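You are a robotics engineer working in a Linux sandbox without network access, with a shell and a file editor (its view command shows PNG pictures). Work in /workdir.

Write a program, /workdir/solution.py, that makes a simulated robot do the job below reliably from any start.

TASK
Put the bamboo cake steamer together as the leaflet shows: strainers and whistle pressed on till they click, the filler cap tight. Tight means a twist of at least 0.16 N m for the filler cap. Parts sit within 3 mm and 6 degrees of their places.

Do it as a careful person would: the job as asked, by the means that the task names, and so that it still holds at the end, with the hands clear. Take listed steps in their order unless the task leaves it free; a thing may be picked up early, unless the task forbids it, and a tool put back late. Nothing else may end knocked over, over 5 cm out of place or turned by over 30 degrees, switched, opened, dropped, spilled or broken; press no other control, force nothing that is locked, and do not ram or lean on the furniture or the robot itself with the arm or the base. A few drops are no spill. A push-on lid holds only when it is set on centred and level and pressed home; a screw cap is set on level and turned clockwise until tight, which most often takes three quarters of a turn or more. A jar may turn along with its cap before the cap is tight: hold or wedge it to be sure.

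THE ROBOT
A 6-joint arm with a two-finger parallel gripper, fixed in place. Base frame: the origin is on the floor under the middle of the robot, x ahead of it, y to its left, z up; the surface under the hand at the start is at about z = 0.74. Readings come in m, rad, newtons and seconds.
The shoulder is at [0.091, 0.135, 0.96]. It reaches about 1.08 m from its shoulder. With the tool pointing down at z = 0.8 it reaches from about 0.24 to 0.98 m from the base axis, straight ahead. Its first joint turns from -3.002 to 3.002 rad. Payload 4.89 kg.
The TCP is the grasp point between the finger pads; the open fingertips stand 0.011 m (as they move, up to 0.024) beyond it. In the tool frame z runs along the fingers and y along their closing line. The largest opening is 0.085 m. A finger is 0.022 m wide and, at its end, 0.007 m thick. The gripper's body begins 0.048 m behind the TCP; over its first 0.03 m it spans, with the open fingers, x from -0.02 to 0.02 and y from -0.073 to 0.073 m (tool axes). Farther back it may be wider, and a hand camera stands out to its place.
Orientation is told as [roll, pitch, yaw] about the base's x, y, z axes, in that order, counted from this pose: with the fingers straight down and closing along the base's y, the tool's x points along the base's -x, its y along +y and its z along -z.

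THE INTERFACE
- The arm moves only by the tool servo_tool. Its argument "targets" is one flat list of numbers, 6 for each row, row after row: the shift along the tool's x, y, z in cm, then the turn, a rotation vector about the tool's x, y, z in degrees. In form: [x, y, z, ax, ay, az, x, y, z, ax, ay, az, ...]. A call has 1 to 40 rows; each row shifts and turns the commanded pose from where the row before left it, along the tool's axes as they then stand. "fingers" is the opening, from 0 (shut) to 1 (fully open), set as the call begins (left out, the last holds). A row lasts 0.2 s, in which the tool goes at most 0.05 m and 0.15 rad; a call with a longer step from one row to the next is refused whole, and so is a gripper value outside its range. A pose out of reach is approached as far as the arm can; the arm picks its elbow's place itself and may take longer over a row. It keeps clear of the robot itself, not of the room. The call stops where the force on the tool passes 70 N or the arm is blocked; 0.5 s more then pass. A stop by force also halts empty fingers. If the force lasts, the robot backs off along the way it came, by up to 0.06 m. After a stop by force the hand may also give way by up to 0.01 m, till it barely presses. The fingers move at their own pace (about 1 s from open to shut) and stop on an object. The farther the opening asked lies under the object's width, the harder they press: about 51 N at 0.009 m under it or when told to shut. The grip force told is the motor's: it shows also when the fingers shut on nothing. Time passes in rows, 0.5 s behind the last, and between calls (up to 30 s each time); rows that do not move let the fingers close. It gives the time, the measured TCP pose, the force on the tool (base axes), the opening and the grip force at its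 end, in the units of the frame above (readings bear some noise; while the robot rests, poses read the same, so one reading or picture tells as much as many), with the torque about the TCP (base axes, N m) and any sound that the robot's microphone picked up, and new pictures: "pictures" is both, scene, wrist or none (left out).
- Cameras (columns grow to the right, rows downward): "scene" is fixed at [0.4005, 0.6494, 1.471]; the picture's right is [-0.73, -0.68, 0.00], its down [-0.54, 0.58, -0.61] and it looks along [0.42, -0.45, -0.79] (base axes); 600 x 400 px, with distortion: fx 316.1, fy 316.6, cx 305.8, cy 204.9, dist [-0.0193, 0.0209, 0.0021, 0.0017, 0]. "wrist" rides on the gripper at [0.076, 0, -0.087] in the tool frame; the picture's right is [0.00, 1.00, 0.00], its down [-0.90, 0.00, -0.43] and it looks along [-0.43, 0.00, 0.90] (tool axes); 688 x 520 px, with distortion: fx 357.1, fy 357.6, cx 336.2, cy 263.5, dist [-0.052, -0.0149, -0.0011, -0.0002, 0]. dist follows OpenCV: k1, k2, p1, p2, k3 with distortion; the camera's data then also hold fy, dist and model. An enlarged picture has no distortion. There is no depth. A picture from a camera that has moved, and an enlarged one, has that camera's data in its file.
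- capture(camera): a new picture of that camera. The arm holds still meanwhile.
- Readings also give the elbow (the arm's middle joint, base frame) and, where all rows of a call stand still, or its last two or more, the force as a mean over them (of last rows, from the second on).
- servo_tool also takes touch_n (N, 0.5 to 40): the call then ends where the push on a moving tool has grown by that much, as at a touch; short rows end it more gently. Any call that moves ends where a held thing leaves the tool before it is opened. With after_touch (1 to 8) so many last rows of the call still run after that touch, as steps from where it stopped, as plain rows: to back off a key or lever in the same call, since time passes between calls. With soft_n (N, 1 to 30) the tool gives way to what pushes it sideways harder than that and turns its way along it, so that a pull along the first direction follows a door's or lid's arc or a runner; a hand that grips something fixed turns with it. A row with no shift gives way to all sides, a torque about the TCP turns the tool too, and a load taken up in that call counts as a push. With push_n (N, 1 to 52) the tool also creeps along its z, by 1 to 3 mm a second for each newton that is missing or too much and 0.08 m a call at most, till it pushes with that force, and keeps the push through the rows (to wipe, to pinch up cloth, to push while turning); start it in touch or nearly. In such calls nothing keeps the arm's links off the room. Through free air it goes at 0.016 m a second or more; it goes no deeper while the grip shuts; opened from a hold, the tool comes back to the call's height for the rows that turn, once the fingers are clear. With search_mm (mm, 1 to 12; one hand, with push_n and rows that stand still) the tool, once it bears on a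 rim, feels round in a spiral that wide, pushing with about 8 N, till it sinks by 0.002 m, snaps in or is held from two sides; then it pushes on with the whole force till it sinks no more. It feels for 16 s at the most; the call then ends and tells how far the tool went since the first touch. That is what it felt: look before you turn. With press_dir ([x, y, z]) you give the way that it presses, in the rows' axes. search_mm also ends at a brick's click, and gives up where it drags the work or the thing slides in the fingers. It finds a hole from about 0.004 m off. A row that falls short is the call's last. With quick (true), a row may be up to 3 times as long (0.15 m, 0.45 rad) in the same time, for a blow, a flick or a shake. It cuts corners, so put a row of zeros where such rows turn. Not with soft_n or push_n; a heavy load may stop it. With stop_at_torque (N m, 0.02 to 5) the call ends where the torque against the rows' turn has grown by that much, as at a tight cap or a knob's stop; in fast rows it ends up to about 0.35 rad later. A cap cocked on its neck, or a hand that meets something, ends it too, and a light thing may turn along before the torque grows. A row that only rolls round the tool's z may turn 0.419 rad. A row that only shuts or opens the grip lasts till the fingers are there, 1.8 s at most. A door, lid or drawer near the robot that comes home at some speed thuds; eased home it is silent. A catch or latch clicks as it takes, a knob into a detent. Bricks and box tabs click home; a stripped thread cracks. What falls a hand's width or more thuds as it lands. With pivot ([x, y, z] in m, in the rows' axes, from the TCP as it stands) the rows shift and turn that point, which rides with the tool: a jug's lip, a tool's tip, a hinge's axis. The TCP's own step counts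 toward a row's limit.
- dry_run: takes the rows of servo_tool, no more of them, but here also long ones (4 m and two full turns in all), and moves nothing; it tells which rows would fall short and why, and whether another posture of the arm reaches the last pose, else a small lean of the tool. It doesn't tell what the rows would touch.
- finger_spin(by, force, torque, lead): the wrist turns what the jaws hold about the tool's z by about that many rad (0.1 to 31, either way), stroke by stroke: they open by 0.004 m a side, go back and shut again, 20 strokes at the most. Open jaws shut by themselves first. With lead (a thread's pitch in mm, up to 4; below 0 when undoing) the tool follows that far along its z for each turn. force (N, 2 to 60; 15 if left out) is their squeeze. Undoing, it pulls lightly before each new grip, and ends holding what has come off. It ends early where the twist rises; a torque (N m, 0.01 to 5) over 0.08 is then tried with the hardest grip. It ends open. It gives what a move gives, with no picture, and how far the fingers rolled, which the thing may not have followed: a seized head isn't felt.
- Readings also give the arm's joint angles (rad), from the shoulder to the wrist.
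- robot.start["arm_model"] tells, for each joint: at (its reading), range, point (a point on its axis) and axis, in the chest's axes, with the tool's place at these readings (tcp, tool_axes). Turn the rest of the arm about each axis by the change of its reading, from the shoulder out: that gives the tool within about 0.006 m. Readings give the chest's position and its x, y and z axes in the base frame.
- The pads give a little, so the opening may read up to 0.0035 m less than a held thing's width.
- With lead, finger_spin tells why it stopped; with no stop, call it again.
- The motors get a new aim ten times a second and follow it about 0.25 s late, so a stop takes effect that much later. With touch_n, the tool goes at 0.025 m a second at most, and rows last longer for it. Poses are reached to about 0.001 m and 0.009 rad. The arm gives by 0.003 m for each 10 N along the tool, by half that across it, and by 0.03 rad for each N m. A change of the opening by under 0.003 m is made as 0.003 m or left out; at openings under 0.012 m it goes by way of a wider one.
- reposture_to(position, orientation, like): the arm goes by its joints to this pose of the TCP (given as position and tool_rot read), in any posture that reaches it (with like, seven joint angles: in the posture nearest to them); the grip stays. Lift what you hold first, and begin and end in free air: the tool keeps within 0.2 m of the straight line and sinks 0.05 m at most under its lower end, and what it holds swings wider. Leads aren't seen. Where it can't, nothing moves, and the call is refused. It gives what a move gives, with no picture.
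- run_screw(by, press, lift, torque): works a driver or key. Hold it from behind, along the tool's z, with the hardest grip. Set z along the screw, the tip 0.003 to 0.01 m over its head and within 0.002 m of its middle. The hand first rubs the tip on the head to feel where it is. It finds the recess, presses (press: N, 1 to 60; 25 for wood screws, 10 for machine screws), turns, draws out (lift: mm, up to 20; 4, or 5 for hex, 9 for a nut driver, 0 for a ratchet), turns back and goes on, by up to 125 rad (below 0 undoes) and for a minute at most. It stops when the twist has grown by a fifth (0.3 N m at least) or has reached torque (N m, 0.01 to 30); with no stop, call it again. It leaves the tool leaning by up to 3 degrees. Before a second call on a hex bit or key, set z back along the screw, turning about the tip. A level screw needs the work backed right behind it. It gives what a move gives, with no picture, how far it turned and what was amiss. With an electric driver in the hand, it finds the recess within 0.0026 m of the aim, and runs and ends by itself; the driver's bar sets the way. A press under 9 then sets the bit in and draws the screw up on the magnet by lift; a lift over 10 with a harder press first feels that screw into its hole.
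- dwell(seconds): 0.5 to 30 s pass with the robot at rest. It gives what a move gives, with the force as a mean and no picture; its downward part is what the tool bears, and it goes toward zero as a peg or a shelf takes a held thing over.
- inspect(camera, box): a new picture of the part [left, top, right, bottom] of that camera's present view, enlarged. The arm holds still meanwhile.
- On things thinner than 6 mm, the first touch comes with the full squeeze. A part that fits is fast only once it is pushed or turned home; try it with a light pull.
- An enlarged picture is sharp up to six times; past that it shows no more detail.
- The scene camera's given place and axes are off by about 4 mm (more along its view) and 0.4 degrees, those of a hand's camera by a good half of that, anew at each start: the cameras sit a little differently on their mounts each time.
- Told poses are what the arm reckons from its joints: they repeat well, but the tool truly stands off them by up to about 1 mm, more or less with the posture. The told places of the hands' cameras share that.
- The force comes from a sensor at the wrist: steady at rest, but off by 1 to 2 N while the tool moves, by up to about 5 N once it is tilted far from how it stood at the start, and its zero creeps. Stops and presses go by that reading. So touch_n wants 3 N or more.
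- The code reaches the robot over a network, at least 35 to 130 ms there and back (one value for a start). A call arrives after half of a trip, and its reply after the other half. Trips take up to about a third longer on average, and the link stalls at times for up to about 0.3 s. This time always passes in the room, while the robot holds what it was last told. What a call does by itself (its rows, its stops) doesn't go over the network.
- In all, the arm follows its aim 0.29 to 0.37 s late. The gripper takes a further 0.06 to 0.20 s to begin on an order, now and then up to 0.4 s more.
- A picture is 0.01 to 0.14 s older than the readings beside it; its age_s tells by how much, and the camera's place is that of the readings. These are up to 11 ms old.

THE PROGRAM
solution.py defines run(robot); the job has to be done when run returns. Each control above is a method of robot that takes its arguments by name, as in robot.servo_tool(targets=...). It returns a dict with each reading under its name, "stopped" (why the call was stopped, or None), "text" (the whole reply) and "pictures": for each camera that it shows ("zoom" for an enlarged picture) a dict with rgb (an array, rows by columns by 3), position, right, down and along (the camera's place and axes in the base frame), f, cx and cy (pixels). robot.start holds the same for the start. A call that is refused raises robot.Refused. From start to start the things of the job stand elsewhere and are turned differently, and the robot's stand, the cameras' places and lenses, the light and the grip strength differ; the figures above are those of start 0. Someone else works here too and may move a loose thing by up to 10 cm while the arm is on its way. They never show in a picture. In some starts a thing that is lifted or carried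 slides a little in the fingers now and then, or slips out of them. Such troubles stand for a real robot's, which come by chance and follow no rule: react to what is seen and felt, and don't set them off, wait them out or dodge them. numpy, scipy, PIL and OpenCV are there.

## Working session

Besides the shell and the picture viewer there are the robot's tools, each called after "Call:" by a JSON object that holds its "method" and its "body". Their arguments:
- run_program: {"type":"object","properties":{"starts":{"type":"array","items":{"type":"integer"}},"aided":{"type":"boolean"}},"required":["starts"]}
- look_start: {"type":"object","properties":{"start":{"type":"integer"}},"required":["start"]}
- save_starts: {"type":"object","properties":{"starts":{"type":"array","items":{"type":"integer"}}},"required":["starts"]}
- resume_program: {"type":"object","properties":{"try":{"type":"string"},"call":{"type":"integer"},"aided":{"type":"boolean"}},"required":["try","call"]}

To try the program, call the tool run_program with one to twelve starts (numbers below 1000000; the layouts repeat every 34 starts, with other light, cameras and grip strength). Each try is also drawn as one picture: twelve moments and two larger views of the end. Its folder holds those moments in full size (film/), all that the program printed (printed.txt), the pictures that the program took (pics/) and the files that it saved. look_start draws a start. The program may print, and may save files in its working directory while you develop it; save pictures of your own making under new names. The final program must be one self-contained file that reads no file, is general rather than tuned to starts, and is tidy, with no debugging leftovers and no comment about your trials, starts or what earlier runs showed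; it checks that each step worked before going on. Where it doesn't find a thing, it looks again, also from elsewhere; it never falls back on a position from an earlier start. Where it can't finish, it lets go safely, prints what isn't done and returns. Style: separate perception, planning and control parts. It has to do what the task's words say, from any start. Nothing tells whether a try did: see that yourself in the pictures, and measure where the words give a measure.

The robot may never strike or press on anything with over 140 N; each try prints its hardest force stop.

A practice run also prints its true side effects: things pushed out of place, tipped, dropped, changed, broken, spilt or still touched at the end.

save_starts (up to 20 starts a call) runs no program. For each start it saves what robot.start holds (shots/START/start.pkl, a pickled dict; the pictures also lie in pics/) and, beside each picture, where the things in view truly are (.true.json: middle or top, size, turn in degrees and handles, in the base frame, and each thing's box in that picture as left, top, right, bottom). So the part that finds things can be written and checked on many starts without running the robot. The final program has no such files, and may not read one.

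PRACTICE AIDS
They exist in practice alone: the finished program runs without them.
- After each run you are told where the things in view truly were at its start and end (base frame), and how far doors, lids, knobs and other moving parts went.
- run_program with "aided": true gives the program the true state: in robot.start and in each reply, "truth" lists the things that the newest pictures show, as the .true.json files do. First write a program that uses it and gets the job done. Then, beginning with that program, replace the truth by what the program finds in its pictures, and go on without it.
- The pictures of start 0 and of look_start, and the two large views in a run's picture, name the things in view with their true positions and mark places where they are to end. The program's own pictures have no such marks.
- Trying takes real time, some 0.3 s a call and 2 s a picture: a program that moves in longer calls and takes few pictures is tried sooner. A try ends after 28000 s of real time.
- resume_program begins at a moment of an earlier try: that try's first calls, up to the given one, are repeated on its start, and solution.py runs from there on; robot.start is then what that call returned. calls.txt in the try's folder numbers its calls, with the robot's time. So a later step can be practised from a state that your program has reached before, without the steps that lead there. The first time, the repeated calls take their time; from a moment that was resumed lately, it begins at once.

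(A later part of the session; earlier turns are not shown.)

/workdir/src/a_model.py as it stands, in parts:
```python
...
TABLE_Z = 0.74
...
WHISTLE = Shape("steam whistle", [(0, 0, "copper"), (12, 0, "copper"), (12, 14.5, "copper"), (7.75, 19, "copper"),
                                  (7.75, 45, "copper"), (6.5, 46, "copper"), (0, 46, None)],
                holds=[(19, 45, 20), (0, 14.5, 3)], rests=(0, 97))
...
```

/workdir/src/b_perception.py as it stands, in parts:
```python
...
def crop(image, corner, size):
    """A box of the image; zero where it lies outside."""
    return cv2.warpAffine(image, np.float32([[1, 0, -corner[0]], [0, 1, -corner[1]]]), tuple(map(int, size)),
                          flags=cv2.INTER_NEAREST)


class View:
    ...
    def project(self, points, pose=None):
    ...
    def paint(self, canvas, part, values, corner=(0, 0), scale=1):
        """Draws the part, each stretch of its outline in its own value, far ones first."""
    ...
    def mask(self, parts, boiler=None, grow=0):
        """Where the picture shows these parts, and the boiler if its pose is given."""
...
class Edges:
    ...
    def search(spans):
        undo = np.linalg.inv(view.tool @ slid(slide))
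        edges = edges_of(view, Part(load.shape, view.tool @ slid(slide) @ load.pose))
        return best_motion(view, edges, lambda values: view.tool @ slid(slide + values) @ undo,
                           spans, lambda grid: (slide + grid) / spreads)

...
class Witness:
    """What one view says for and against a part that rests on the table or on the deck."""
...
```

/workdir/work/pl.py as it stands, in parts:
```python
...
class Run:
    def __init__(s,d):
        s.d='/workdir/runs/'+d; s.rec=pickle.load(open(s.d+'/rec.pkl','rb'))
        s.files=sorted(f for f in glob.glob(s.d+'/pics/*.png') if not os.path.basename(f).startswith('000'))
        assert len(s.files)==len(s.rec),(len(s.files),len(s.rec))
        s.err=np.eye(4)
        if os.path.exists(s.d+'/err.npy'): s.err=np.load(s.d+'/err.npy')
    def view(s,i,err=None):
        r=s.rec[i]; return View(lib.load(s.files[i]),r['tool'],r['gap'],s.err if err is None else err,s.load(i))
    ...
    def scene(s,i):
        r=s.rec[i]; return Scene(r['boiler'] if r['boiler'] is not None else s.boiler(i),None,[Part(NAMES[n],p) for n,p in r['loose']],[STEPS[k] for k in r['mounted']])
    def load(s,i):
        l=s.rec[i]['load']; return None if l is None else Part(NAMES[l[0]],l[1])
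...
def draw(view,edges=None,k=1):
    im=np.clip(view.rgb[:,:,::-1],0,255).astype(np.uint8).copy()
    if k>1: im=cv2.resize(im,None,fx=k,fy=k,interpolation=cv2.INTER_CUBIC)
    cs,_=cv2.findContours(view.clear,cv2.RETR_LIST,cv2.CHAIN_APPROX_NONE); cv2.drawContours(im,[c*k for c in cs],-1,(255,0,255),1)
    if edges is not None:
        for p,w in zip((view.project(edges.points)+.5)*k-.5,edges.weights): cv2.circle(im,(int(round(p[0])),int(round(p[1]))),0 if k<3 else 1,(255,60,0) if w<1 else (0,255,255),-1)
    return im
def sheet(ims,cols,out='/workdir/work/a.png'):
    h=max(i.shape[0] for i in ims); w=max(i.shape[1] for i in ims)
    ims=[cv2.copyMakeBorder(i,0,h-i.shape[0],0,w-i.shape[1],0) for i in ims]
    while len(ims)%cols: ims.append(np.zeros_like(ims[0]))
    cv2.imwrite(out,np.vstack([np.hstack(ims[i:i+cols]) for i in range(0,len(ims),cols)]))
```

Call:
{"method": "run_program", "body": {"starts": [0,1,2,3,4,5,6,9,12,13,14,15], "aided": true}}

```text
start 0: the program ran to its end; ended at 190 s after 81 calls; force stops 0; side effects: none; picture: runs/011_start0/film.png
truly, at the start (base frame, m): putu boiler middle [0.605, 0.061, 0.779], turned -166.0 degrees; short bamboo tube middle [0.819, 0.346, 0.768], turned -166.0 degrees; tube lid middle [0.652, 0.291, 0.755], turned -103.0 degrees; short bamboo tube middle [0.603, -0.169, 0.768], turned 17.0 degrees; tube lid middle [0.57, 0.216, 0.755], turned 90.0 degrees; tall bamboo tube middle [0.803, 0.259, 0.78], turned 165.0 degrees; tube lid middle [0.877, 0.031, 0.755], turned -38.0 degrees; tall bamboo tube middle [0.461, -0.178, 0.78], turned -5.0 degrees; tube lid middle [0.8, -0.174, 0.755], turned 180.0 degrees; brass strainer middle [0.807, 0.412, 0.75], turned -60.0 degrees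; brass strainer middle [0.7, -0.277, 0.75], turned 93.0 degrees; brass strainer middle [0.536, 0.365, 0.75], turned 162.0 degrees; brass strainer middle [0.864, -0.127, 0.75], turned 158.0 degrees; filler cap middle [0.71, 0.424, 0.749], turned 12.0 degrees; steam whistle middle [0.837, -0.248, 0.751], turned -53.0 degrees
truly, at the end (base frame, m): putu boiler middle [0.605, 0.061, 0.779], turned -166.0 degrees; short bamboo tube middle [0.819, 0.346, 0.768], turned -166.0 degrees; tube lid middle [0.652, 0.291, 0.755], turned -103.0 degrees; short bamboo tube middle [0.538, -0.129, 0.768], turned 17.0 degrees; tube lid middle [0.57, 0.216, 0.755], turned 90.0 degrees; tall bamboo tube middle [0.803, 0.259, 0.78], turned 165.0 degrees; tube lid middle [0.877, 0.031, 0.755], turned -38.0 degrees; tall bamboo tube middle [0.461, -0.178, 0.78], turned -5.0 degrees; brass strainer middle [0.807, 0.412, 0.75], turned -60.0 degrees; brass strainer middle [0.536, 0.365, 0.75], turned 162.0 degrees; filler cap middle [0.71, 0.424, 0.749], turned 12.0 degrees; putu tray middle [1.04, 0.48, 0.751], turned -87.0 degrees
calls 81 pics 30 real 350 cpu 53

start 1: the program ran to its end; ended at 191 s after 75 calls; force stops 0; side effects: none; picture: runs/011_start1/film.png
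truly, at the start (base frame, m): putu boiler middle [0.751, 0.431, 0.779], turned -92.0 degrees; short bamboo tube middle [0.695, 0.841, 0.768], turned -59.0 degrees; tube lid middle [0.573, 0.475, 0.755], turned -94.0 degrees; short bamboo tube middle [0.737, 0.096, 0.768], turned -93.0 degrees; tube lid middle [0.732, 0.694, 0.755], turned -164.0 degrees; tall bamboo tube middle [0.434, 0.47, 0.78], turned 80.0 degrees; tube lid middle [0.544, 0.327, 0.755], turned -66.0 degrees; tall bamboo tube middle [0.552, 0.11, 0.78], turned 2.0 degrees; tube lid middle [0.804, 0.215, 0.755], turned -100.0 degrees; brass strainer middle [0.659, 0.64, 0.75], turned 95.0 degrees; brass strainer middle [0.593, 0.257, 0.75], turned 71.0 degrees; brass strainer middle [0.813, 0.697, 0.75], turned -98.0 degrees; brass strainer middle [0.724, 0.168, 0.75], turned -106.0 degrees; filler cap middle [0.534, 0.721, 0.749], turned -61.0 degrees; steam whistle middle [0.784, 0.038, 0.751], turned 175.0 degrees
truly, at the end (base frame, m): putu boiler middle [0.751, 0.431, 0.779], turned -92.0 degrees; short bamboo tube middle [0.695, 0.841, 0.768], turned -59.0 degrees; tube lid middle [0.573, 0.475, 0.755], turned -94.0 degrees; short bamboo tube middle [0.737, 0.096, 0.768], turned -93.0 degrees; tube lid middle [0.732, 0.694, 0.755], turned -164.0 degrees; tall bamboo tube middle [0.434, 0.47, 0.78], turned 80.0 degrees; tube lid middle [0.544, 0.327, 0.755], turned -66.0 degrees; tall bamboo tube middle [0.552, 0.11, 0.78], turned 2.0 degrees; tube lid middle [0.804, 0.215, 0.755], turned -100.0 degrees; brass strainer middle [0.659, 0.64, 0.75], turned 95.0 degrees; brass strainer middle [0.593, 0.257, 0.75], turned 71.0 degrees; brass strainer middle [0.724, 0.168, 0.75], turned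 -106.0 degrees; filler cap middle [0.534, 0.721, 0.749], turned -61.0 degrees; steam whistle middle [0.784, 0.038, 0.751], turned 175.0 degrees; putu tray middle [0.99, 0.88, 0.751], turned -87.0 degrees
calls 75 pics 28 real 335 cpu 48

start 2: the program ran to its end; ended at 213 s after 79 calls; force stops 0; side effects: none; picture: runs/011_start2/film.png
truly, at the start (base frame, m): putu boiler middle [0.646, 0.46, 0.779], turned 3.0 degrees; short bamboo tube middle [0.679, 0.609, 0.768], turned 86.0 degrees; tube lid middle [0.613, 0.757, 0.755], turned 21.0 degrees; short bamboo tube middle [0.771, 0.315, 0.768], turned 128.0 degrees; tube lid middle [0.525, 0.598, 0.755], turned 116.0 degrees; tall bamboo tube middle [0.765, 0.603, 0.78], turned 143.0 degrees; tube lid middle [0.534, 0.747, 0.755], turned -145.0 degrees; tall bamboo tube middle [0.601, 0.245, 0.78], turned 180.0 degrees; tube lid middle [0.492, 0.115, 0.755], turned 80.0 degrees; brass strainer middle [0.546, 0.658, 0.75], turned 0.0 degrees; brass strainer middle [0.69, 0.27, 0.75], turned -27.0 degrees; brass strainer middle [0.49, 0.323, 0.75], turned 43.0 degrees; brass strainer middle [0.788, 0.042, 0.75], turned -108.0 degrees; filler cap middle [0.631, 0.675, 0.749], turned 36.0 degrees; steam whistle middle [0.757, 0.223, 0.751], turned 179.0 degrees
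truly, at the end (base frame, m): putu boiler middle [0.646, 0.46, 0.779], turned 3.0 degrees; short bamboo tube middle [0.679, 0.609, 0.768], turned 86.0 degrees; tube lid middle [0.613, 0.757, 0.755], turned 21.0 degrees; short bamboo tube middle [0.771, 0.315, 0.768], turned 128.0 degrees; tube lid middle [0.525, 0.598, 0.755], turned 116.0 degrees; tall bamboo tube middle [0.765, 0.603, 0.78], turned 143.0 degrees; tube lid middle [0.534, 0.747, 0.755], turned -145.0 degrees; tall bamboo tube middle [0.601, 0.245, 0.78], turned 180.0 degrees; tube lid middle [0.492, 0.115, 0.755], turned 80.0 degrees; brass strainer middle [0.546, 0.658, 0.75], turned 0.0 degrees; brass strainer middle [0.69, 0.27, 0.75], turned -27.0 degrees; brass strainer middle [0.49, 0.323, 0.75], turned 43.0 degrees; filler cap middle [0.631, 0.675, 0.749], turned 36.0 degrees; steam whistle middle [0.757, 0.223, 0.751], turned 179.0 degrees; putu tray middle [0.94, 0.83, 0.751], turned -87.0 degrees
calls 79 pics 28 real 370 cpu 64

start 3: the program ran to its end; ended at 201 s after 75 calls; force stops 0; side effects: none; picture: runs/011_start3/film.png
truly, at the start (base frame, m): putu boiler middle [0.716, 0.359, 0.779], turned -89.0 degrees; short bamboo tube middle [0.483, 0.593, 0.768], turned 87.0 degrees; tube lid middle [0.504, 0.401, 0.755], turned 3.0 degrees; short bamboo tube middle [0.557, 0.085, 0.768], turned -28.0 degrees; tube lid middle [0.639, 0.595, 0.755], turned -100.0 degrees; tall bamboo tube middle [0.844, 0.569, 0.78], turned 17.0 degrees; tube lid middle [0.535, 0.316, 0.755], turned -156.0 degrees; tall bamboo tube middle [0.677, 0.142, 0.78], turned 97.0 degrees; tube lid middle [0.772, 0.083, 0.755], turned -96.0 degrees; brass strainer middle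 [0.448, 0.483, 0.75], turned 90.0 degrees; brass strainer middle [0.485, 0.236, 0.75], turned -178.0 degrees; brass strainer middle [0.587, 0.71, 0.75], turned -151.0 degrees; brass strainer middle [0.704, 0.046, 0.75], turned -172.0 degrees; filler cap middle [0.748, 0.656, 0.749], turned 19.0 degrees; steam whistle middle [0.858, 0.304, 0.751], turned 110.0 degrees
truly, at the end (base frame, m): putu boiler middle [0.716, 0.359, 0.779], turned -89.0 degrees; short bamboo tube middle [0.483, 0.593, 0.768], turned 87.0 degrees; tube lid middle [0.504, 0.401, 0.755], turned 3.0 degrees; short bamboo tube middle [0.557, 0.085, 0.768], turned -28.0 degrees; tube lid middle [0.639, 0.595, 0.755], turned -100.0 degrees; tall bamboo tube middle [0.844, 0.569, 0.78], turned 17.0 degrees; tube lid middle [0.535, 0.316, 0.755], turned -156.0 degrees; tall bamboo tube middle [0.677, 0.142, 0.78], turned 97.0 degrees; tube lid middle [0.772, 0.083, 0.755], turned -96.0 degrees; brass strainer middle [0.448, 0.483, 0.75], turned 90.0 degrees; brass strainer middle [0.485, 0.236, 0.75], turned -178.0 degrees; brass strainer middle [0.587, 0.71, 0.75], turned -151.0 degrees; brass strainer middle [0.704, 0.046, 0.75], turned -172.0 degrees; filler cap middle [0.748, 0.656, 0.749], turned 19.0 degrees; steam whistle middle [0.858, 0.304, 0.751], turned 110.0 degrees; putu tray middle [0.99, 0.78, 0.751], turned -87.0 degrees
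calls 75 pics 28 real 381 cpu 65

start 4: the program ran to its end; ended at 171 s after 84 calls; force stops 0; side effects: none; picture: runs/011_start4/film.png
truly, at the start (base frame, m): putu boiler middle [0.706, 0.383, 0.779], turned -104.0 degrees; short bamboo tube middle [0.333, 0.601, 0.768], turned 85.0 degrees; tube lid middle [0.539, 0.615, 0.755], turned -99.0 degrees; short bamboo tube middle [0.464, 0.112, 0.768], turned 160.0 degrees; tube lid middle [0.512, 0.29, 0.755], turned 148.0 degrees; tall bamboo tube middle [0.541, 0.751, 0.78], turned -144.0 degrees; tube lid middle [0.544, 0.495, 0.755], turned -113.0 degrees; tall bamboo tube middle [0.624, 0.161, 0.78], turned -81.0 degrees; tube lid middle [0.59, 0.035, 0.755], turned 131.0 degrees; brass strainer middle [0.653, 0.688, 0.75], turned -149.0 degrees; brass strainer middle [0.71, 0.002, 0.75], turned 90.0 degrees; brass strainer middle [0.708, 0.62, 0.75], turned 71.0 degrees; brass strainer middle [0.558, 0.149, 0.75], turned 65.0 degrees; filler cap middle [0.623, 0.628, 0.749], turned -95.0 degrees; steam whistle middle [0.546, 0.403, 0.751], turned -141.0 degrees
truly, at the end (base frame, m): putu boiler middle [0.706, 0.383, 0.779], turned -104.0 degrees; short bamboo tube middle [0.333, 0.601, 0.768], turned 85.0 degrees; tube lid middle [0.539, 0.615, 0.755], turned -99.0 degrees; tube lid middle [0.512, 0.29, 0.755], turned 148.0 degrees; tall bamboo tube middle [0.541, 0.751, 0.78], turned -144.0 degrees; tube lid middle [0.544, 0.495, 0.755], turned -113.0 degrees; tall bamboo tube middle [0.624, 0.161, 0.78], turned -81.0 degrees; tube lid middle [0.59, 0.035, 0.755], turned 131.0 degrees; brass strainer middle [0.653, 0.688, 0.75], turned -149.0 degrees; brass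 strainer middle [0.71, 0.002, 0.75], turned 90.0 degrees; brass strainer middle [0.708, 0.62, 0.75], turned 71.0 degrees; filler cap middle [0.623, 0.628, 0.749], turned -95.0 degrees; steam whistle middle [0.546, 0.403, 0.751], turned -141.0 degrees; putu tray middle [0.94, 0.83, 0.751], turned -87.0 degrees
calls 84 pics 28 real 337 cpu 53

start 5: the program ran to its end; ended at 204 s after 91 calls; force stops 0; side effects: none; picture: runs/011_start5/film.png
truly, at the start (base frame, m): putu boiler middle [0.601, -0.459, 0.779], turned -142.0 degrees; short bamboo tube middle [0.729, -0.25, 0.768], turned -1.0 degrees; tube lid middle [0.218, -0.49, 0.755], turned -126.0 degrees; short bamboo tube middle [0.482, -0.711, 0.768], turned 77.0 degrees; tube lid middle [0.666, -0.174, 0.755], turned 57.0 degrees; tall bamboo tube middle [0.579, -0.277, 0.78], turned -134.0 degrees; tube lid middle [0.865, -0.281, 0.755], turned 87.0 degrees; tall bamboo tube middle [0.446, -0.607, 0.78], turned 44.0 degrees; tube lid middle [0.448, -0.29, 0.755], turned 173.0 degrees; brass strainer middle [0.604, -0.056, 0.75], turned -95.0 degrees; brass strainer middle [0.392, -0.473, 0.75], turned 93.0 degrees; brass strainer middle [0.532, -0.341, 0.75], turned -126.0 degrees; brass strainer middle [0.272, -0.543, 0.75], turned 78.0 degrees; filler cap middle [0.815, -0.337, 0.749], turned -84.0 degrees; steam whistle middle [0.356, -0.624, 0.751], turned 44.0 degrees
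truly, at the end (base frame, m): putu boiler middle [0.601, -0.459, 0.779], turned -142.0 degrees; short bamboo tube middle [0.729, -0.25, 0.768], turned -1.0 degrees; tube lid middle [0.218, -0.49, 0.755], turned -126.0 degrees; short bamboo tube middle [0.482, -0.711, 0.768], turned 77.0 degrees; tube lid middle [0.666, -0.174, 0.755], turned 57.0 degrees; tall bamboo tube middle [0.579, -0.277, 0.78], turned -134.0 degrees; tube lid middle [0.865, -0.281, 0.755], turned 87.0 degrees; tall bamboo tube middle [0.446, -0.607, 0.78], turned 44.0 degrees; tube lid middle [0.448, -0.29, 0.755], turned 173.0 degrees; brass strainer middle [0.604, -0.056, 0.75], turned -95.0 degrees; brass strainer middle [0.392, -0.473, 0.75], turned 93.0 degrees; brass strainer middle [0.532, -0.341, 0.75], turned -126.0 degrees; brass strainer middle [0.272, -0.543, 0.75], turned 78.0 degrees; filler cap middle [0.815, -0.337, 0.749], turned -84.0 degrees; steam whistle middle [0.356, -0.624, 0.751], turned 44.0 degrees
calls 91 pics 30 real 382 cpu 66

start 6: the program ran to its end; ended at 183 s after 74 calls; force stops 0; side effects: none; picture: runs/011_start6/film.png
truly, at the start (base frame, m): putu boiler middle [0.713, 0.34, 0.779], turned -90.0 degrees; short bamboo tube middle [0.696, 0.563, 0.768], turned 105.0 degrees; tube lid middle [0.836, 0.483, 0.755], turned -89.0 degrees; short bamboo tube middle [0.558, 0.008, 0.768], turned 71.0 degrees; tube lid middle [0.574, 0.256, 0.755], turned 77.0 degrees; tall bamboo tube middle [0.563, 0.327, 0.78], turned -171.0 degrees; tube lid middle [0.548, 0.634, 0.755], turned 150.0 degrees; tall bamboo tube middle [0.737, 0.007, 0.78], turned -58.0 degrees; tube lid middle [0.65, -0.001, 0.755], turned -98.0 degrees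; brass strainer middle [0.431, 0.451, 0.75], turned 11.0 degrees; brass strainer middle [0.789, 0.128, 0.75], turned 128.0 degrees; brass strainer middle [0.763, 0.618, 0.75], turned 14.0 degrees; brass strainer middle [0.624, 0.147, 0.75], turned -173.0 degrees; filler cap middle [0.542, 0.519, 0.749], turned 21.0 degrees; steam whistle middle [0.593, 0.091, 0.751], turned -146.0 degrees
truly, at the end (base frame, m): putu boiler middle [0.713, 0.34, 0.779], turned -90.0 degrees; short bamboo tube middle [0.696, 0.563, 0.768], turned 105.0 degrees; tube lid middle [0.836, 0.483, 0.755], turned -89.0 degrees; short bamboo tube middle [0.558, 0.008, 0.768], turned 71.0 degrees; tube lid middle [0.574, 0.256, 0.755], turned 77.0 degrees; tall bamboo tube middle [0.563, 0.327, 0.78], turned -171.0 degrees; tube lid middle [0.548, 0.634, 0.755], turned 150.0 degrees; tall bamboo tube middle [0.737, 0.007, 0.78], turned -58.0 degrees; tube lid middle [0.65, -0.001, 0.755], turned -98.0 degrees; brass strainer middle [0.431, 0.451, 0.75], turned 11.0 degrees; brass strainer middle [0.789, 0.128, 0.75], turned 128.0 degrees; brass strainer middle [0.763, 0.618, 0.75], turned 14.0 degrees; brass strainer middle [0.624, 0.147, 0.75], turned -173.0 degrees; filler cap middle [0.542, 0.519, 0.749], turned 21.0 degrees; steam whistle middle [0.593, 0.091, 0.751], turned -146.0 degrees
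calls 74 pics 28 real 334 cpu 48

start 9: the program ran to its end; ended at 203 s after 83 calls; force stops 0; side effects: none; picture: runs/011_start9/film.png
truly, at the start (base frame, m): putu boiler middle [0.689, 0.303, 0.779], turned -87.0 degrees; short bamboo tube middle [0.71, 0.514, 0.768], turned -88.0 degrees; tube lid middle [0.734, 0.67, 0.755], turned -65.0 degrees; short bamboo tube middle [0.73, -0.093, 0.768], turned 163.0 degrees; tube lid middle [0.839, 0.201, 0.755], turned -12.0 degrees; tall bamboo tube middle [0.486, 0.293, 0.78], turned 125.0 degrees; tube lid middle [0.521, 0.429, 0.755], turned 11.0 degrees; tall bamboo tube middle [0.615, 0.032, 0.78], turned -92.0 degrees; tube lid middle [0.503, 0.198, 0.755], turned 129.0 degrees; brass strainer middle [0.6, 0.536, 0.75], turned -63.0 degrees; brass strainer middle [0.673, 0.062, 0.75], turned 110.0 degrees; brass strainer middle [0.493, 0.637, 0.75], turned 70.0 degrees; brass strainer middle [0.457, 0.014, 0.75], turned 170.0 degrees; filler cap middle [0.615, 0.602, 0.749], turned 63.0 degrees; steam whistle middle [0.495, 0.124, 0.751], turned 76.0 degrees
truly, at the end (base frame, m): putu boiler middle [0.689, 0.303, 0.779], turned -87.0 degrees; short bamboo tube middle [0.71, 0.514, 0.768], turned -88.0 degrees; tube lid middle [0.734, 0.67, 0.755], turned -65.0 degrees; short bamboo tube middle [0.73, -0.093, 0.768], turned 163.0 degrees; tube lid middle [0.839, 0.201, 0.755], turned -12.0 degrees; tall bamboo tube middle [0.486, 0.293, 0.78], turned 125.0 degrees; tube lid middle [0.521, 0.429, 0.755], turned 11.0 degrees; tube lid middle [0.503, 0.198, 0.755], turned 129.0 degrees; brass strainer middle [0.6, 0.536, 0.75], turned -63.0 degrees; brass strainer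 middle [0.493, 0.637, 0.75], turned 70.0 degrees; filler cap middle [0.615, 0.602, 0.749], turned 63.0 degrees; putu tray middle [0.99, 0.73, 0.751], turned -87.0 degrees
calls 83 pics 29 real 396 cpu 69

start 12: the program ran to its end; ended at 206 s after 87 calls; force stops 0; side effects: none; picture: runs/011_start12/film.png
truly, at the start (base frame, m): putu boiler middle [0.703, 0.38, 0.779], turned -93.0 degrees; short bamboo tube middle [0.697, 0.828, 0.768], turned 86.0 degrees; tube lid middle [0.477, 0.497, 0.755], turned -1.0 degrees; short bamboo tube middle [0.582, 0.173, 0.768], turned -84.0 degrees; tube lid middle [0.581, 0.101, 0.755], turned -60.0 degrees; tall bamboo tube middle [0.406, 0.482, 0.78], turned 179.0 degrees; tube lid middle [0.394, 0.551, 0.755], turned 132.0 degrees; tall bamboo tube middle [0.47, 0.146, 0.78], turned 108.0 degrees; tube lid middle [0.743, 0.036, 0.755], turned -3.0 degrees; brass strainer middle [0.625, 0.604, 0.75], turned -125.0 degrees; brass strainer middle [0.48, 0.266, 0.75], turned 156.0 degrees; brass strainer middle [0.66, 0.7, 0.75], turned 179.0 degrees; brass strainer middle [0.352, 0.287, 0.75], turned -163.0 degrees; filler cap middle [0.551, 0.515, 0.749], turned -114.0 degrees; steam whistle middle [0.616, 0.009, 0.751], turned -48.0 degrees
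truly, at the end (base frame, m): putu boiler middle [0.703, 0.38, 0.779], turned -93.0 degrees; short bamboo tube middle [0.697, 0.828, 0.768], turned 86.0 degrees; tube lid middle [0.477, 0.497, 0.755], turned -1.0 degrees; tall bamboo tube middle [0.406, 0.482, 0.78], turned 179.0 degrees; tube lid middle [0.394, 0.551, 0.755], turned 132.0 degrees; tube lid middle [0.743, 0.036, 0.755], turned -3.0 degrees; brass strainer middle [0.48, 0.266, 0.75], turned 156.0 degrees; brass strainer middle [0.66, 0.7, 0.75], turned 179.0 degrees; brass strainer middle [0.352, 0.287, 0.75], turned -163.0 degrees; filler cap middle [0.551, 0.515, 0.749], turned -114.0 degrees; steam whistle middle [0.616, 0.009, 0.751], turned -48.0 degrees; putu tray middle [0.94, 0.83, 0.751], turned -87.0 degrees
calls 87 pics 29 real 390 cpu 70

start 13: the program ran to its end; ended at 185 s after 72 calls; force stops 0; side effects: none; picture: runs/011_start13/film.png
truly, at the start (base frame, m): putu boiler middle [0.776, 0.439, 0.779], turned 96.0 degrees; short bamboo tube middle [0.828, 0.662, 0.768], turned -19.0 degrees; tube lid middle [0.535, 0.507, 0.755], turned 18.0 degrees; short bamboo tube middle [0.614, 0.552, 0.768], turned -9.0 degrees; tube lid middle [0.435, 0.528, 0.755], turned 26.0 degrees; tall bamboo tube middle [0.683, 0.787, 0.78], turned 163.0 degrees; tube lid middle [0.525, 0.421, 0.755], turned 24.0 degrees; tall bamboo tube middle [0.841, 0.208, 0.78], turned -50.0 degrees; tube lid middle [0.431, 0.377, 0.755], turned 26.0 degrees; brass strainer middle [0.51, 0.734, 0.75], turned -65.0 degrees; brass strainer middle [0.62, 0.334, 0.75], turned 176.0 degrees; brass strainer middle [0.585, 0.614, 0.75], turned 148.0 degrees; brass strainer middle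 [0.632, 0.1, 0.75], turned 100.0 degrees; filler cap middle [0.58, 0.722, 0.749], turned 155.0 degrees; steam whistle middle [0.579, 0.23, 0.751], turned -155.0 degrees
truly, at the end (base frame, m): putu boiler middle [0.776, 0.439, 0.779], turned 96.0 degrees; short bamboo tube middle [0.828, 0.662, 0.768], turned -19.0 degrees; tube lid middle [0.535, 0.507, 0.755], turned 18.0 degrees; short bamboo tube middle [0.614, 0.552, 0.768], turned -9.0 degrees; tube lid middle [0.435, 0.528, 0.755], turned 26.0 degrees; tall bamboo tube middle [0.683, 0.787, 0.78], turned 163.0 degrees; tube lid middle [0.525, 0.421, 0.755], turned 24.0 degrees; tall bamboo tube middle [0.841, 0.208, 0.78], turned -50.0 degrees; tube lid middle [0.431, 0.377, 0.755], turned 26.0 degrees; brass strainer middle [0.51, 0.734, 0.75], turned -65.0 degrees; brass strainer middle [0.62, 0.334, 0.75], turned 176.0 degrees; brass strainer middle [0.585, 0.614, 0.75], turned 148.0 degrees; brass strainer middle [0.632, 0.1, 0.75], turned 100.0 degrees; filler cap middle [0.58, 0.722, 0.749], turned 155.0 degrees; steam whistle middle [0.579, 0.23, 0.751], turned -155.0 degrees; putu tray middle [0.99, 0.93, 0.751], turned -87.0 degrees
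calls 72 pics 28 real 344 cpu 50

start 14: the program ran to its end; ended at 198 s after 77 calls; force stops 0; side effects: none; picture: runs/011_start14/film.png
truly, at the start (base frame, m): putu boiler middle [0.699, 0.384, 0.779], turned -98.0 degrees; short bamboo tube middle [0.8, 0.693, 0.768], turned 26.0 degrees; tube lid middle [0.476, 0.426, 0.755], turned 26.0 degrees; short bamboo tube middle [0.555, 0.256, 0.768], turned -178.0 degrees; tube lid middle [0.854, 0.307, 0.755], turned 119.0 degrees; tall bamboo tube middle [0.526, 0.341, 0.78], turned -155.0 degrees; tube lid middle [0.496, 0.603, 0.755], turned -138.0 degrees; tall bamboo tube middle [0.659, -0.095, 0.78], turned -132.0 degrees; tube lid middle [0.447, 0.235, 0.755], turned -102.0 degrees; brass strainer middle [0.399, 0.495, 0.75], turned 35.0 degrees; brass strainer middle [0.485, 0.07, 0.75], turned -80.0 degrees; brass strainer middle [0.846, 0.605, 0.75], turned -35.0 degrees; brass strainer middle [0.621, 0.095, 0.75], turned 14.0 degrees; filler cap middle [0.701, 0.695, 0.749], turned -132.0 degrees; steam whistle middle [0.576, 0.172, 0.751], turned 178.0 degrees
truly, at the end (base frame, m): putu boiler middle [0.699, 0.384, 0.779], turned -98.0 degrees; short bamboo tube middle [0.8, 0.693, 0.768], turned 26.0 degrees; tube lid middle [0.476, 0.426, 0.755], turned 26.0 degrees; short bamboo tube middle [0.555, 0.256, 0.768], turned -178.0 degrees; tube lid middle [0.854, 0.307, 0.755], turned 119.0 degrees; tall bamboo tube middle [0.526, 0.341, 0.78], turned -155.0 degrees; tube lid middle [0.496, 0.603, 0.755], turned -138.0 degrees; tall bamboo tube middle [0.659, -0.095, 0.78], turned -132.0 degrees; tube lid middle [0.447, 0.235, 0.755], turned -102.0 degrees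; brass strainer middle [0.399, 0.495, 0.75], turned 35.0 degrees; brass strainer middle [0.485, 0.07, 0.75], turned -80.0 degrees; brass strainer middle [0.846, 0.605, 0.75], turned -35.0 degrees; brass strainer middle [0.621, 0.095, 0.75], turned 14.0 degrees; filler cap middle [0.701, 0.695, 0.749], turned -132.0 degrees; steam whistle middle [0.576, 0.172, 0.751], turned 178.0 degrees; putu tray middle [0.99, 0.78, 0.751], turned -87.0 degrees
calls 77 pics 28 real 373 cpu 59

start 15: the program ran to its end; ended at 189 s after 70 calls; force stops 0; side effects: none; picture: runs/011_start15/film.png
truly, at the start (base frame, m): putu boiler middle [0.807, 0.333, 0.779], turned -89.0 degrees; short bamboo tube middle [0.56, 0.577, 0.768], turned 103.0 degrees; tube lid middle [0.547, 0.428, 0.755], turned -175.0 degrees; short bamboo tube middle [0.717, 0.025, 0.768], turned 178.0 degrees; tube lid middle [0.773, 0.093, 0.755], turned -150.0 degrees; tall bamboo tube middle [0.572, 0.679, 0.78], turned -106.0 degrees; tube lid middle [0.612, 0.479, 0.755], turned 92.0 degrees; tall bamboo tube middle [0.694, 0.123, 0.78], turned 119.0 degrees; tube lid middle [0.533, 0.213, 0.755], turned 19.0 degrees; brass strainer middle [0.68, 0.59, 0.75], turned 1.0 degrees; brass strainer middle [0.867, 0.032, 0.75], turned 179.0 degrees; brass strainer middle [0.668, 0.317, 0.75], turned 21.0 degrees; brass strainer middle [0.92, 0.106, 0.75], turned 9.0 degrees; filler cap middle [0.851, 0.567, 0.749], turned -130.0 degrees; steam whistle middle [0.45, 0.212, 0.751], turned 143.0 degrees
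truly, at the end (base frame, m): putu boiler middle [0.807, 0.333, 0.779], turned -89.0 degrees; short bamboo tube middle [0.56, 0.577, 0.768], turned 103.0 degrees; tube lid middle [0.547, 0.428, 0.755], turned -175.0 degrees; short bamboo tube middle [0.717, 0.025, 0.768], turned 178.0 degrees; tube lid middle [0.773, 0.093, 0.755], turned -150.0 degrees; tall bamboo tube middle [0.572, 0.679, 0.78], turned -106.0 degrees; tube lid middle [0.612, 0.479, 0.755], turned 92.0 degrees; tall bamboo tube middle [0.694, 0.123, 0.78], turned 119.0 degrees; tube lid middle [0.533, 0.213, 0.755], turned 19.0 degrees; brass strainer middle [0.68, 0.59, 0.75], turned 1.0 degrees; brass strainer middle [0.867, 0.032, 0.75], turned 179.0 degrees; brass strainer middle [0.668, 0.317, 0.75], turned 21.0 degrees; brass strainer middle [0.92, 0.106, 0.75], turned 9.0 degrees; filler cap middle [0.851, 0.567, 0.749], turned -130.0 degrees; steam whistle middle [0.45, 0.212, 0.751], turned 143.0 degrees
calls 70 pics 28 real 378 cpu 67
```

```bash
cd /workdir && cat > work/sm.py <<'E'
import sys,re,glob,numpy as np
for d in sorted(sum((glob.glob('/workdir/runs/%s*'%a) for a in sys.argv[1:]),[]),key=lambda d:(d.split('/')[-1][:3],int(d.split('start')[-1]))):
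    L=open(d+'/log.txt').read().split('\n'); name=d.split('/')[-1]
    f=lambda key,pat:[float(x) for l in L if l.lstrip().startswith(key) for x in re.findall(pat,l)]
    sq=f('SCENE',r' q([\d.]+)'); q=f('SEEN',r' q([\d.]+)'); m=f('SEEN',r' m([\d.]+)'); e=f('SEEN',r' e([\d.]+)') or [0]
    t=[x for l in L for x in re.findall(r'^\d+ t(\d+)',l)]
    print(name,'t',t[-1],'done',sum('DONE' in l for l in L),'sceneq %.2f seenq %.2f/%.2f m %.2f/%.2f err %.1f/%.1f/%.1f'%(min(sq),min(q),np.median(q),min(m),np.median(m),np.median(e),np.percentile(e,90),max(e)),'settles',sum(' settle' in l or '<settle' in l for l in L),'searches',sum('search_mm' in l for l in L))
    for n,l in enumerate(L):
        if l.startswith('!!!!!') and 'put together' not in l: print('   ',n+1,l[:170])
        elif 'SCENE' in l and "missing []" not in l: print('   ',n+1,l[:l.index('boiler')].strip())
        elif 'SLID' in l: print('   ',n+1,l.strip()[:170])
        if 'WRONG' in l and 'HELD' not in l: print('   ',n+1,l.split()[0],[x.split('|')[-1].strip() for x in l.split(';') if 'WRONG' in x][:3])
        if 'HEARD' in l and not re.search('snap|click',l): print('   ',n+1,l.split()[2],l[l.index('HEARD'):][:60])
E
python3 work/sm.py 011; grep -h CALIB runs/011*/log.txt | head -4; grep -h -B1 -A2 settle runs/011_start5/log.txt | cut -c1-110| head -24
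```

```text
011_start0 t 190 done 0 sceneq 0.58 seenq 0.48/0.76 m 0.44/0.52 err 1.1/1.7/18.4 settles 20 searches 0
    60 SEEN ['steam whistle [ 0.83  -0.236] t0 q0.64 m0.44 e18.4 WRONG(steam whistle t97)']
    99 !!!!! calls 81 pics 30 real 350 cpu 53
011_start1 t 191 done 0 sceneq 0.61 seenq 0.68/0.78 m 0.51/0.58 err 0.9/1.5/1.7 settles 16 searches 0
    20 SCENE ['tube lid [1.157 0.788] t0 q0.61 m0.00 e355.8 WRONG(brass strainer t0)']
    93 !!!!! calls 75 pics 28 real 335 cpu 48
011_start2 t 213 done 0 sceneq 0.70 seenq 0.60/0.77 m 0.53/0.58 err 0.8/1.4/1.6 settles 20 searches 0
    97 !!!!! calls 79 pics 28 real 370 cpu 64
011_start3 t 200 done 0 sceneq 0.64 seenq 0.63/0.78 m 0.51/0.56 err 1.4/1.6/2.0 settles 17 searches 0
    93 !!!!! calls 75 pics 28 real 381 cpu 65
011_start4 t 171 done 0 sceneq 0.68 seenq 0.62/0.79 m 0.46/0.54 err 0.7/1.0/1.1 settles 27 searches 0
    102 !!!!! calls 84 pics 28 real 337 cpu 53
011_start5 t 204 done 0 sceneq 0.68 seenq 0.69/0.79 m 0.51/0.57 err 0.8/1.1/1.5 settles 30 searches 0
    109 !!!!! calls 91 pics 30 real 382 cpu 66
011_start6 t 183 done 0 sceneq 0.54 seenq 0.68/0.75 m 0.54/0.58 err 1.2/1.5/2.3 settles 16 searches 0
    92 !!!!! calls 74 pics 28 real 334 cpu 48
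011_start9 t 203 done 0 sceneq 0.54 seenq 0.69/0.78 m 0.51/0.57 err 1.0/1.5/1.9 settles 24 searches 0
    101 !!!!! calls 83 pics 29 real 396 cpu 69
011_start12 t 206 done 0 sceneq 0.61 seenq 0.65/0.78 m 0.53/0.61 err 1.1/1.5/1.9 settles 27 searches 0
    26 SCENE ['steam whistle [0.709 1.039] t97 q0.61 m0.00 e212.5 WRONG(short bamboo tube t0)']
    49 SCENE ['steam whistle [0.709 1.041] t97 q0.61 m0.00 e214.2 WRONG(short bamboo tube t0)']
    106 !!!!! calls 87 pics 29 real 390 cpu 70
011_start13 t 185 done 0 sceneq 0.72 seenq 0.72/0.80 m 0.50/0.56 err 0.8/1.0/1.4 settles 14 searches 0
    90 !!!!! calls 72 pics 28 real 344 cpu 50
011_start14 t 198 done 0 sceneq 0.57 seenq 0.65/0.79 m 0.53/0.58 err 0.7/1.2/1.2 settles 19 searches 0
    95 !!!!! calls 77 pics 28 real 373 cpu 59
011_start15 t 189 done 0 sceneq 0.58 seenq 0.53/0.78 m 0.55/0.58 err 1.1/1.5/1.7 settles 13 searches 0
    88 !!!!! calls 70 pics 28 real 378 cpu 67
   CALIB [-2.9  1.1 -2.4] [-0.05  0.1   0.03]
   CALIB [-0.   1.3 -2.9] [0.1  0.1  0.04]
   CALIB [-2.5 -0.6 -1. ] [-0.03  0.08  0.02]
   CALIB [ 0.2 -1.1  3.2] [-0.04 -0.01 -0.01]
10 t18 travel<sweep<survey<survey_only 14  p [0.6373 0.1331 1.1599] F [0.6 0.4 0.4] M [-0.08  0.05 -0.01] gap 
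11 t19 settle<travel<sweep<survey<survey_only 1  p [0.6373 0.133  1.1599] F [0.6 0.2 0.8] M [-0.03  0.04 -0.01
12 t20 slide<settle<travel<sweep<survey<survey_only 2  p [0.6362 0.1338 1.1599] F [0.2 0.4 0.4] M [-0.05  0.  
13 PIC 4 sweep<survey<survey_only
14 t27 travel<sweep<survey<survey_only 28  p [0.8559 0.134  1.161 ] F [-0.5  0.6  0.3] M [-0.08 -0.01 -0.02] g
15 t28 settle<travel<sweep<survey<survey_only 1  p [0.8559 0.1341 1.161 ] F [-0.7  0.4  0.3] M [-0.04 -0.05 -0
16 t29 slide<settle<travel<sweep<survey<survey_only 2  p [0.856  0.1339 1.16  ] F [-0.8  0.4  0.5] M [-0.05 -0
17 PIC 5 sweep<survey<survey_only
18 t32 travel<sweep<survey<survey_only 14  p [ 0.835  -0.2282  1.1594] F [-0.6  0.9 -0.6] M [-0.13 -0.06 -0.01
--
20 t36 travel<sweep<survey<survey_only 14  p [ 0.6562 -0.5437  1.1586] F [ 0.6  0.5 -0.1] M [-0.06  0.13  0.  
21 t37 settle<travel<sweep<survey<survey_only 1  p [ 0.6563 -0.5436  1.1586] F [0.4 0.5 0.1] M [-0.05  0.1   0
22 t38 slide<settle<travel<sweep<survey<survey_only 2  p [ 0.656  -0.5459  1.1606] F [0.6 1.4 0. ] M [-0.19  0
23 t39 settle<travel<sweep<survey<survey_only 1  p [ 0.656  -0.5458  1.1605] F [ 0.5  1.2 -0.4] M [-0.16  0.08
24 t40 slide<settle<travel<sweep<survey<survey_only 2  p [ 0.6553 -0.5454  1.1596] F [ 0.3  0.8 -1. ] M [-0.12
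25 PIC 7 sweep<survey<survey_only
26 t43 travel<sweep<survey<survey_only 14  p [ 0.3564 -0.7501  1.1613] F [ 0.5  1.2 -0.3] M [-0.18  0.09  0.  
27 t44 settle<travel<sweep<survey<survey_only 1  p [ 0.3565 -0.7501  1.1613] F [ 0.6  1.2 -0.1] M [-0.16  0.1 
28 t45 slide<settle<travel<sweep<survey<survey_only 2  p [ 0.3561 -0.7509  1.1601] F [ 0.3  0.9 -0.9] M [-0.16
29 PIC 8 sweep<survey<survey_only
30 t49 travel<sweep<survey<survey_only 14  p [-0.0026 -0.8041  1.159 ] F [ 0.2  1.2 -1. ] M [-0.19  0.06  0.02
31 t50 settle<travel<sweep<survey<survey_only 1  p [-0.0026 -0.8041  1.159 ] F [ 0.3  1.3 -0.9] M [-0.2   0.06
32 t51 slide<settle<travel<sweep<survey<survey_only 2  p [-0.0029 -0.8048  1.1603] F [ 0.   1.1 -1.3] M [-0.21
33 PIC 9 sweep<survey<survey_only
```

```bash
cd /workdir/work && python3 - <<'E'
import re
s=open('pl.py').read()
s=s.replace("if os.path.exists(s.d+'/err.npy'): s.err=np.load(s.d+'/err.npy')","s.err=np.load(s.d+'/err.npy') if os.path.exists(s.d+'/err.npy') else s.rec[-1]['err']")
s+='''
def overlay(v,parts,col=(0,255,255),im=None):
    im=draw(v) if im is None else im
    for p in parts: cv2.drawContours(im,cv2.findContours(np.uint8(v.mask([p])),cv2.RETR_LIST,cv2.CHAIN_APPROX_NONE)[0],-1,col,1)
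    return im
'''
open('pl.py','w').write(s)
E
cat > sh.py <<'E'
# sh.py run:pic[,pic...] ...  shows pictures with the parts known after them
from pl import *
ims=[]
for a in sys.argv[1:]:
    d,I=a.split(':'); R=Run(d)
    for i in map(int,I.split(',')):
        v=R.view(i); sc=R.scene(min(i+1,len(R.rec)-1)); im=overlay(v,sc.loose+v.held); cv2.putText(im,'%s %d'%(d,i),(4,16),0,0.6,(0,0,255),2); ims.append(im)
sheet(ims,min(len(ims),3))
E
cd ..; for s in 0 15; do grep -B1 -E "SEEN.*(q0\.[45]|WRONG)" runs/011_start$s/log.txt | cut -c1-260; done
```

```text
49 PIC 17 find_again<survey_only
   SEEN tube lid [ 0.8   -0.173] t0 q0.86 m0.50 e1.0; steam whistle [ 0.837 -0.247] t97 q0.48 m0.59 e1.0; brass strainer [ 0.864 -0.126] t0 q0.75 m0.50 e1.0
--
53 PIC 19 find_again<survey_only
   SEEN tube lid [ 0.8   -0.173] t0 q0.80 m0.48 e1.3; brass strainer [ 0.863 -0.126] t0 q0.76 m0.51 e1.5; steam whistle [ 0.83  -0.236] t0 q0.64 m0.44 e18.4 WRONG(steam whistle t97)
50 PIC 19 find_again<survey_only
   SEEN steam whistle [0.449 0.212] t97 q0.57 m0.63 e1.0; tube lid [0.532 0.213] t0 q0.73 m0.57 e1.1
--
52 PIC 20 find_again<survey_only
   SEEN steam whistle [0.45  0.212] t97 q0.53 m0.64 e0.5; tube lid [0.533 0.213] t0 q0.81 m0.58 e0.6
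```

```bash
cd /workdir/work && cat > t5.py <<'E'
from pl import *
ims=[]
for d,i in (('011_start0',17),('011_start0',19),('011_start15',19),('011_start15',20)):
    R=Run(d); v=R.view(i); sc=R.scene(i+1); p=[p for p in sc.loose if p.shape is WHISTLE][0]; sc.loose.remove(p); w=Witness(v,sc,TABLE_Z); N=130;K=3
    c=np.int32(v.project(p.middle))-N//2
    a=np.uint8(np.clip(crop(v.rgb,c,(N,N))[:,:,::-1],0,255)); f=crop(w.filled*w.open,c,(N,N))
    a=cv2.resize(a,None,fx=K,fy=K,interpolation=cv2.INTER_CUBIC); f=cv2.resize(f,None,fx=K,fy=K,interpolation=cv2.INTER_NEAREST)
    dr=np.zeros((N*K,N*K),np.uint8); v.paint(dr,p,np.ones(9),c,K)
    for m,col in ((f,(255,0,255)),(dr,(0,255,255))): cv2.drawContours(a,cv2.findContours(m,cv2.RETR_LIST,cv2.CHAIN_APPROX_NONE)[0],-1,col,1)
    ims.append(a); m=v.mask([p]); print(np.percentile(v.tints[m],[10,50,90],axis=0).T.round(2).tolist(), v.rgb[m].mean(0))
sheet(ims,4)
E
python3 t5.py
```

```text
[[0.09, 0.58, 0.7], [-0.63, -0.57, -0.28]] [92.9334 51.888  27.394 ]
[[-0.14, 0.53, 0.76], [-0.6, -0.52, -0.21]] [60.4276 36.5997 20.5596]
[[-0.01, 0.31, 0.49], [-0.6, -0.5, -0.22]] [150.4517 112.8095  71.957 ]
[[-0.0, 0.28, 0.47], [-0.6, -0.43, -0.12]] [169.3028 134.8794  95.7215]
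```

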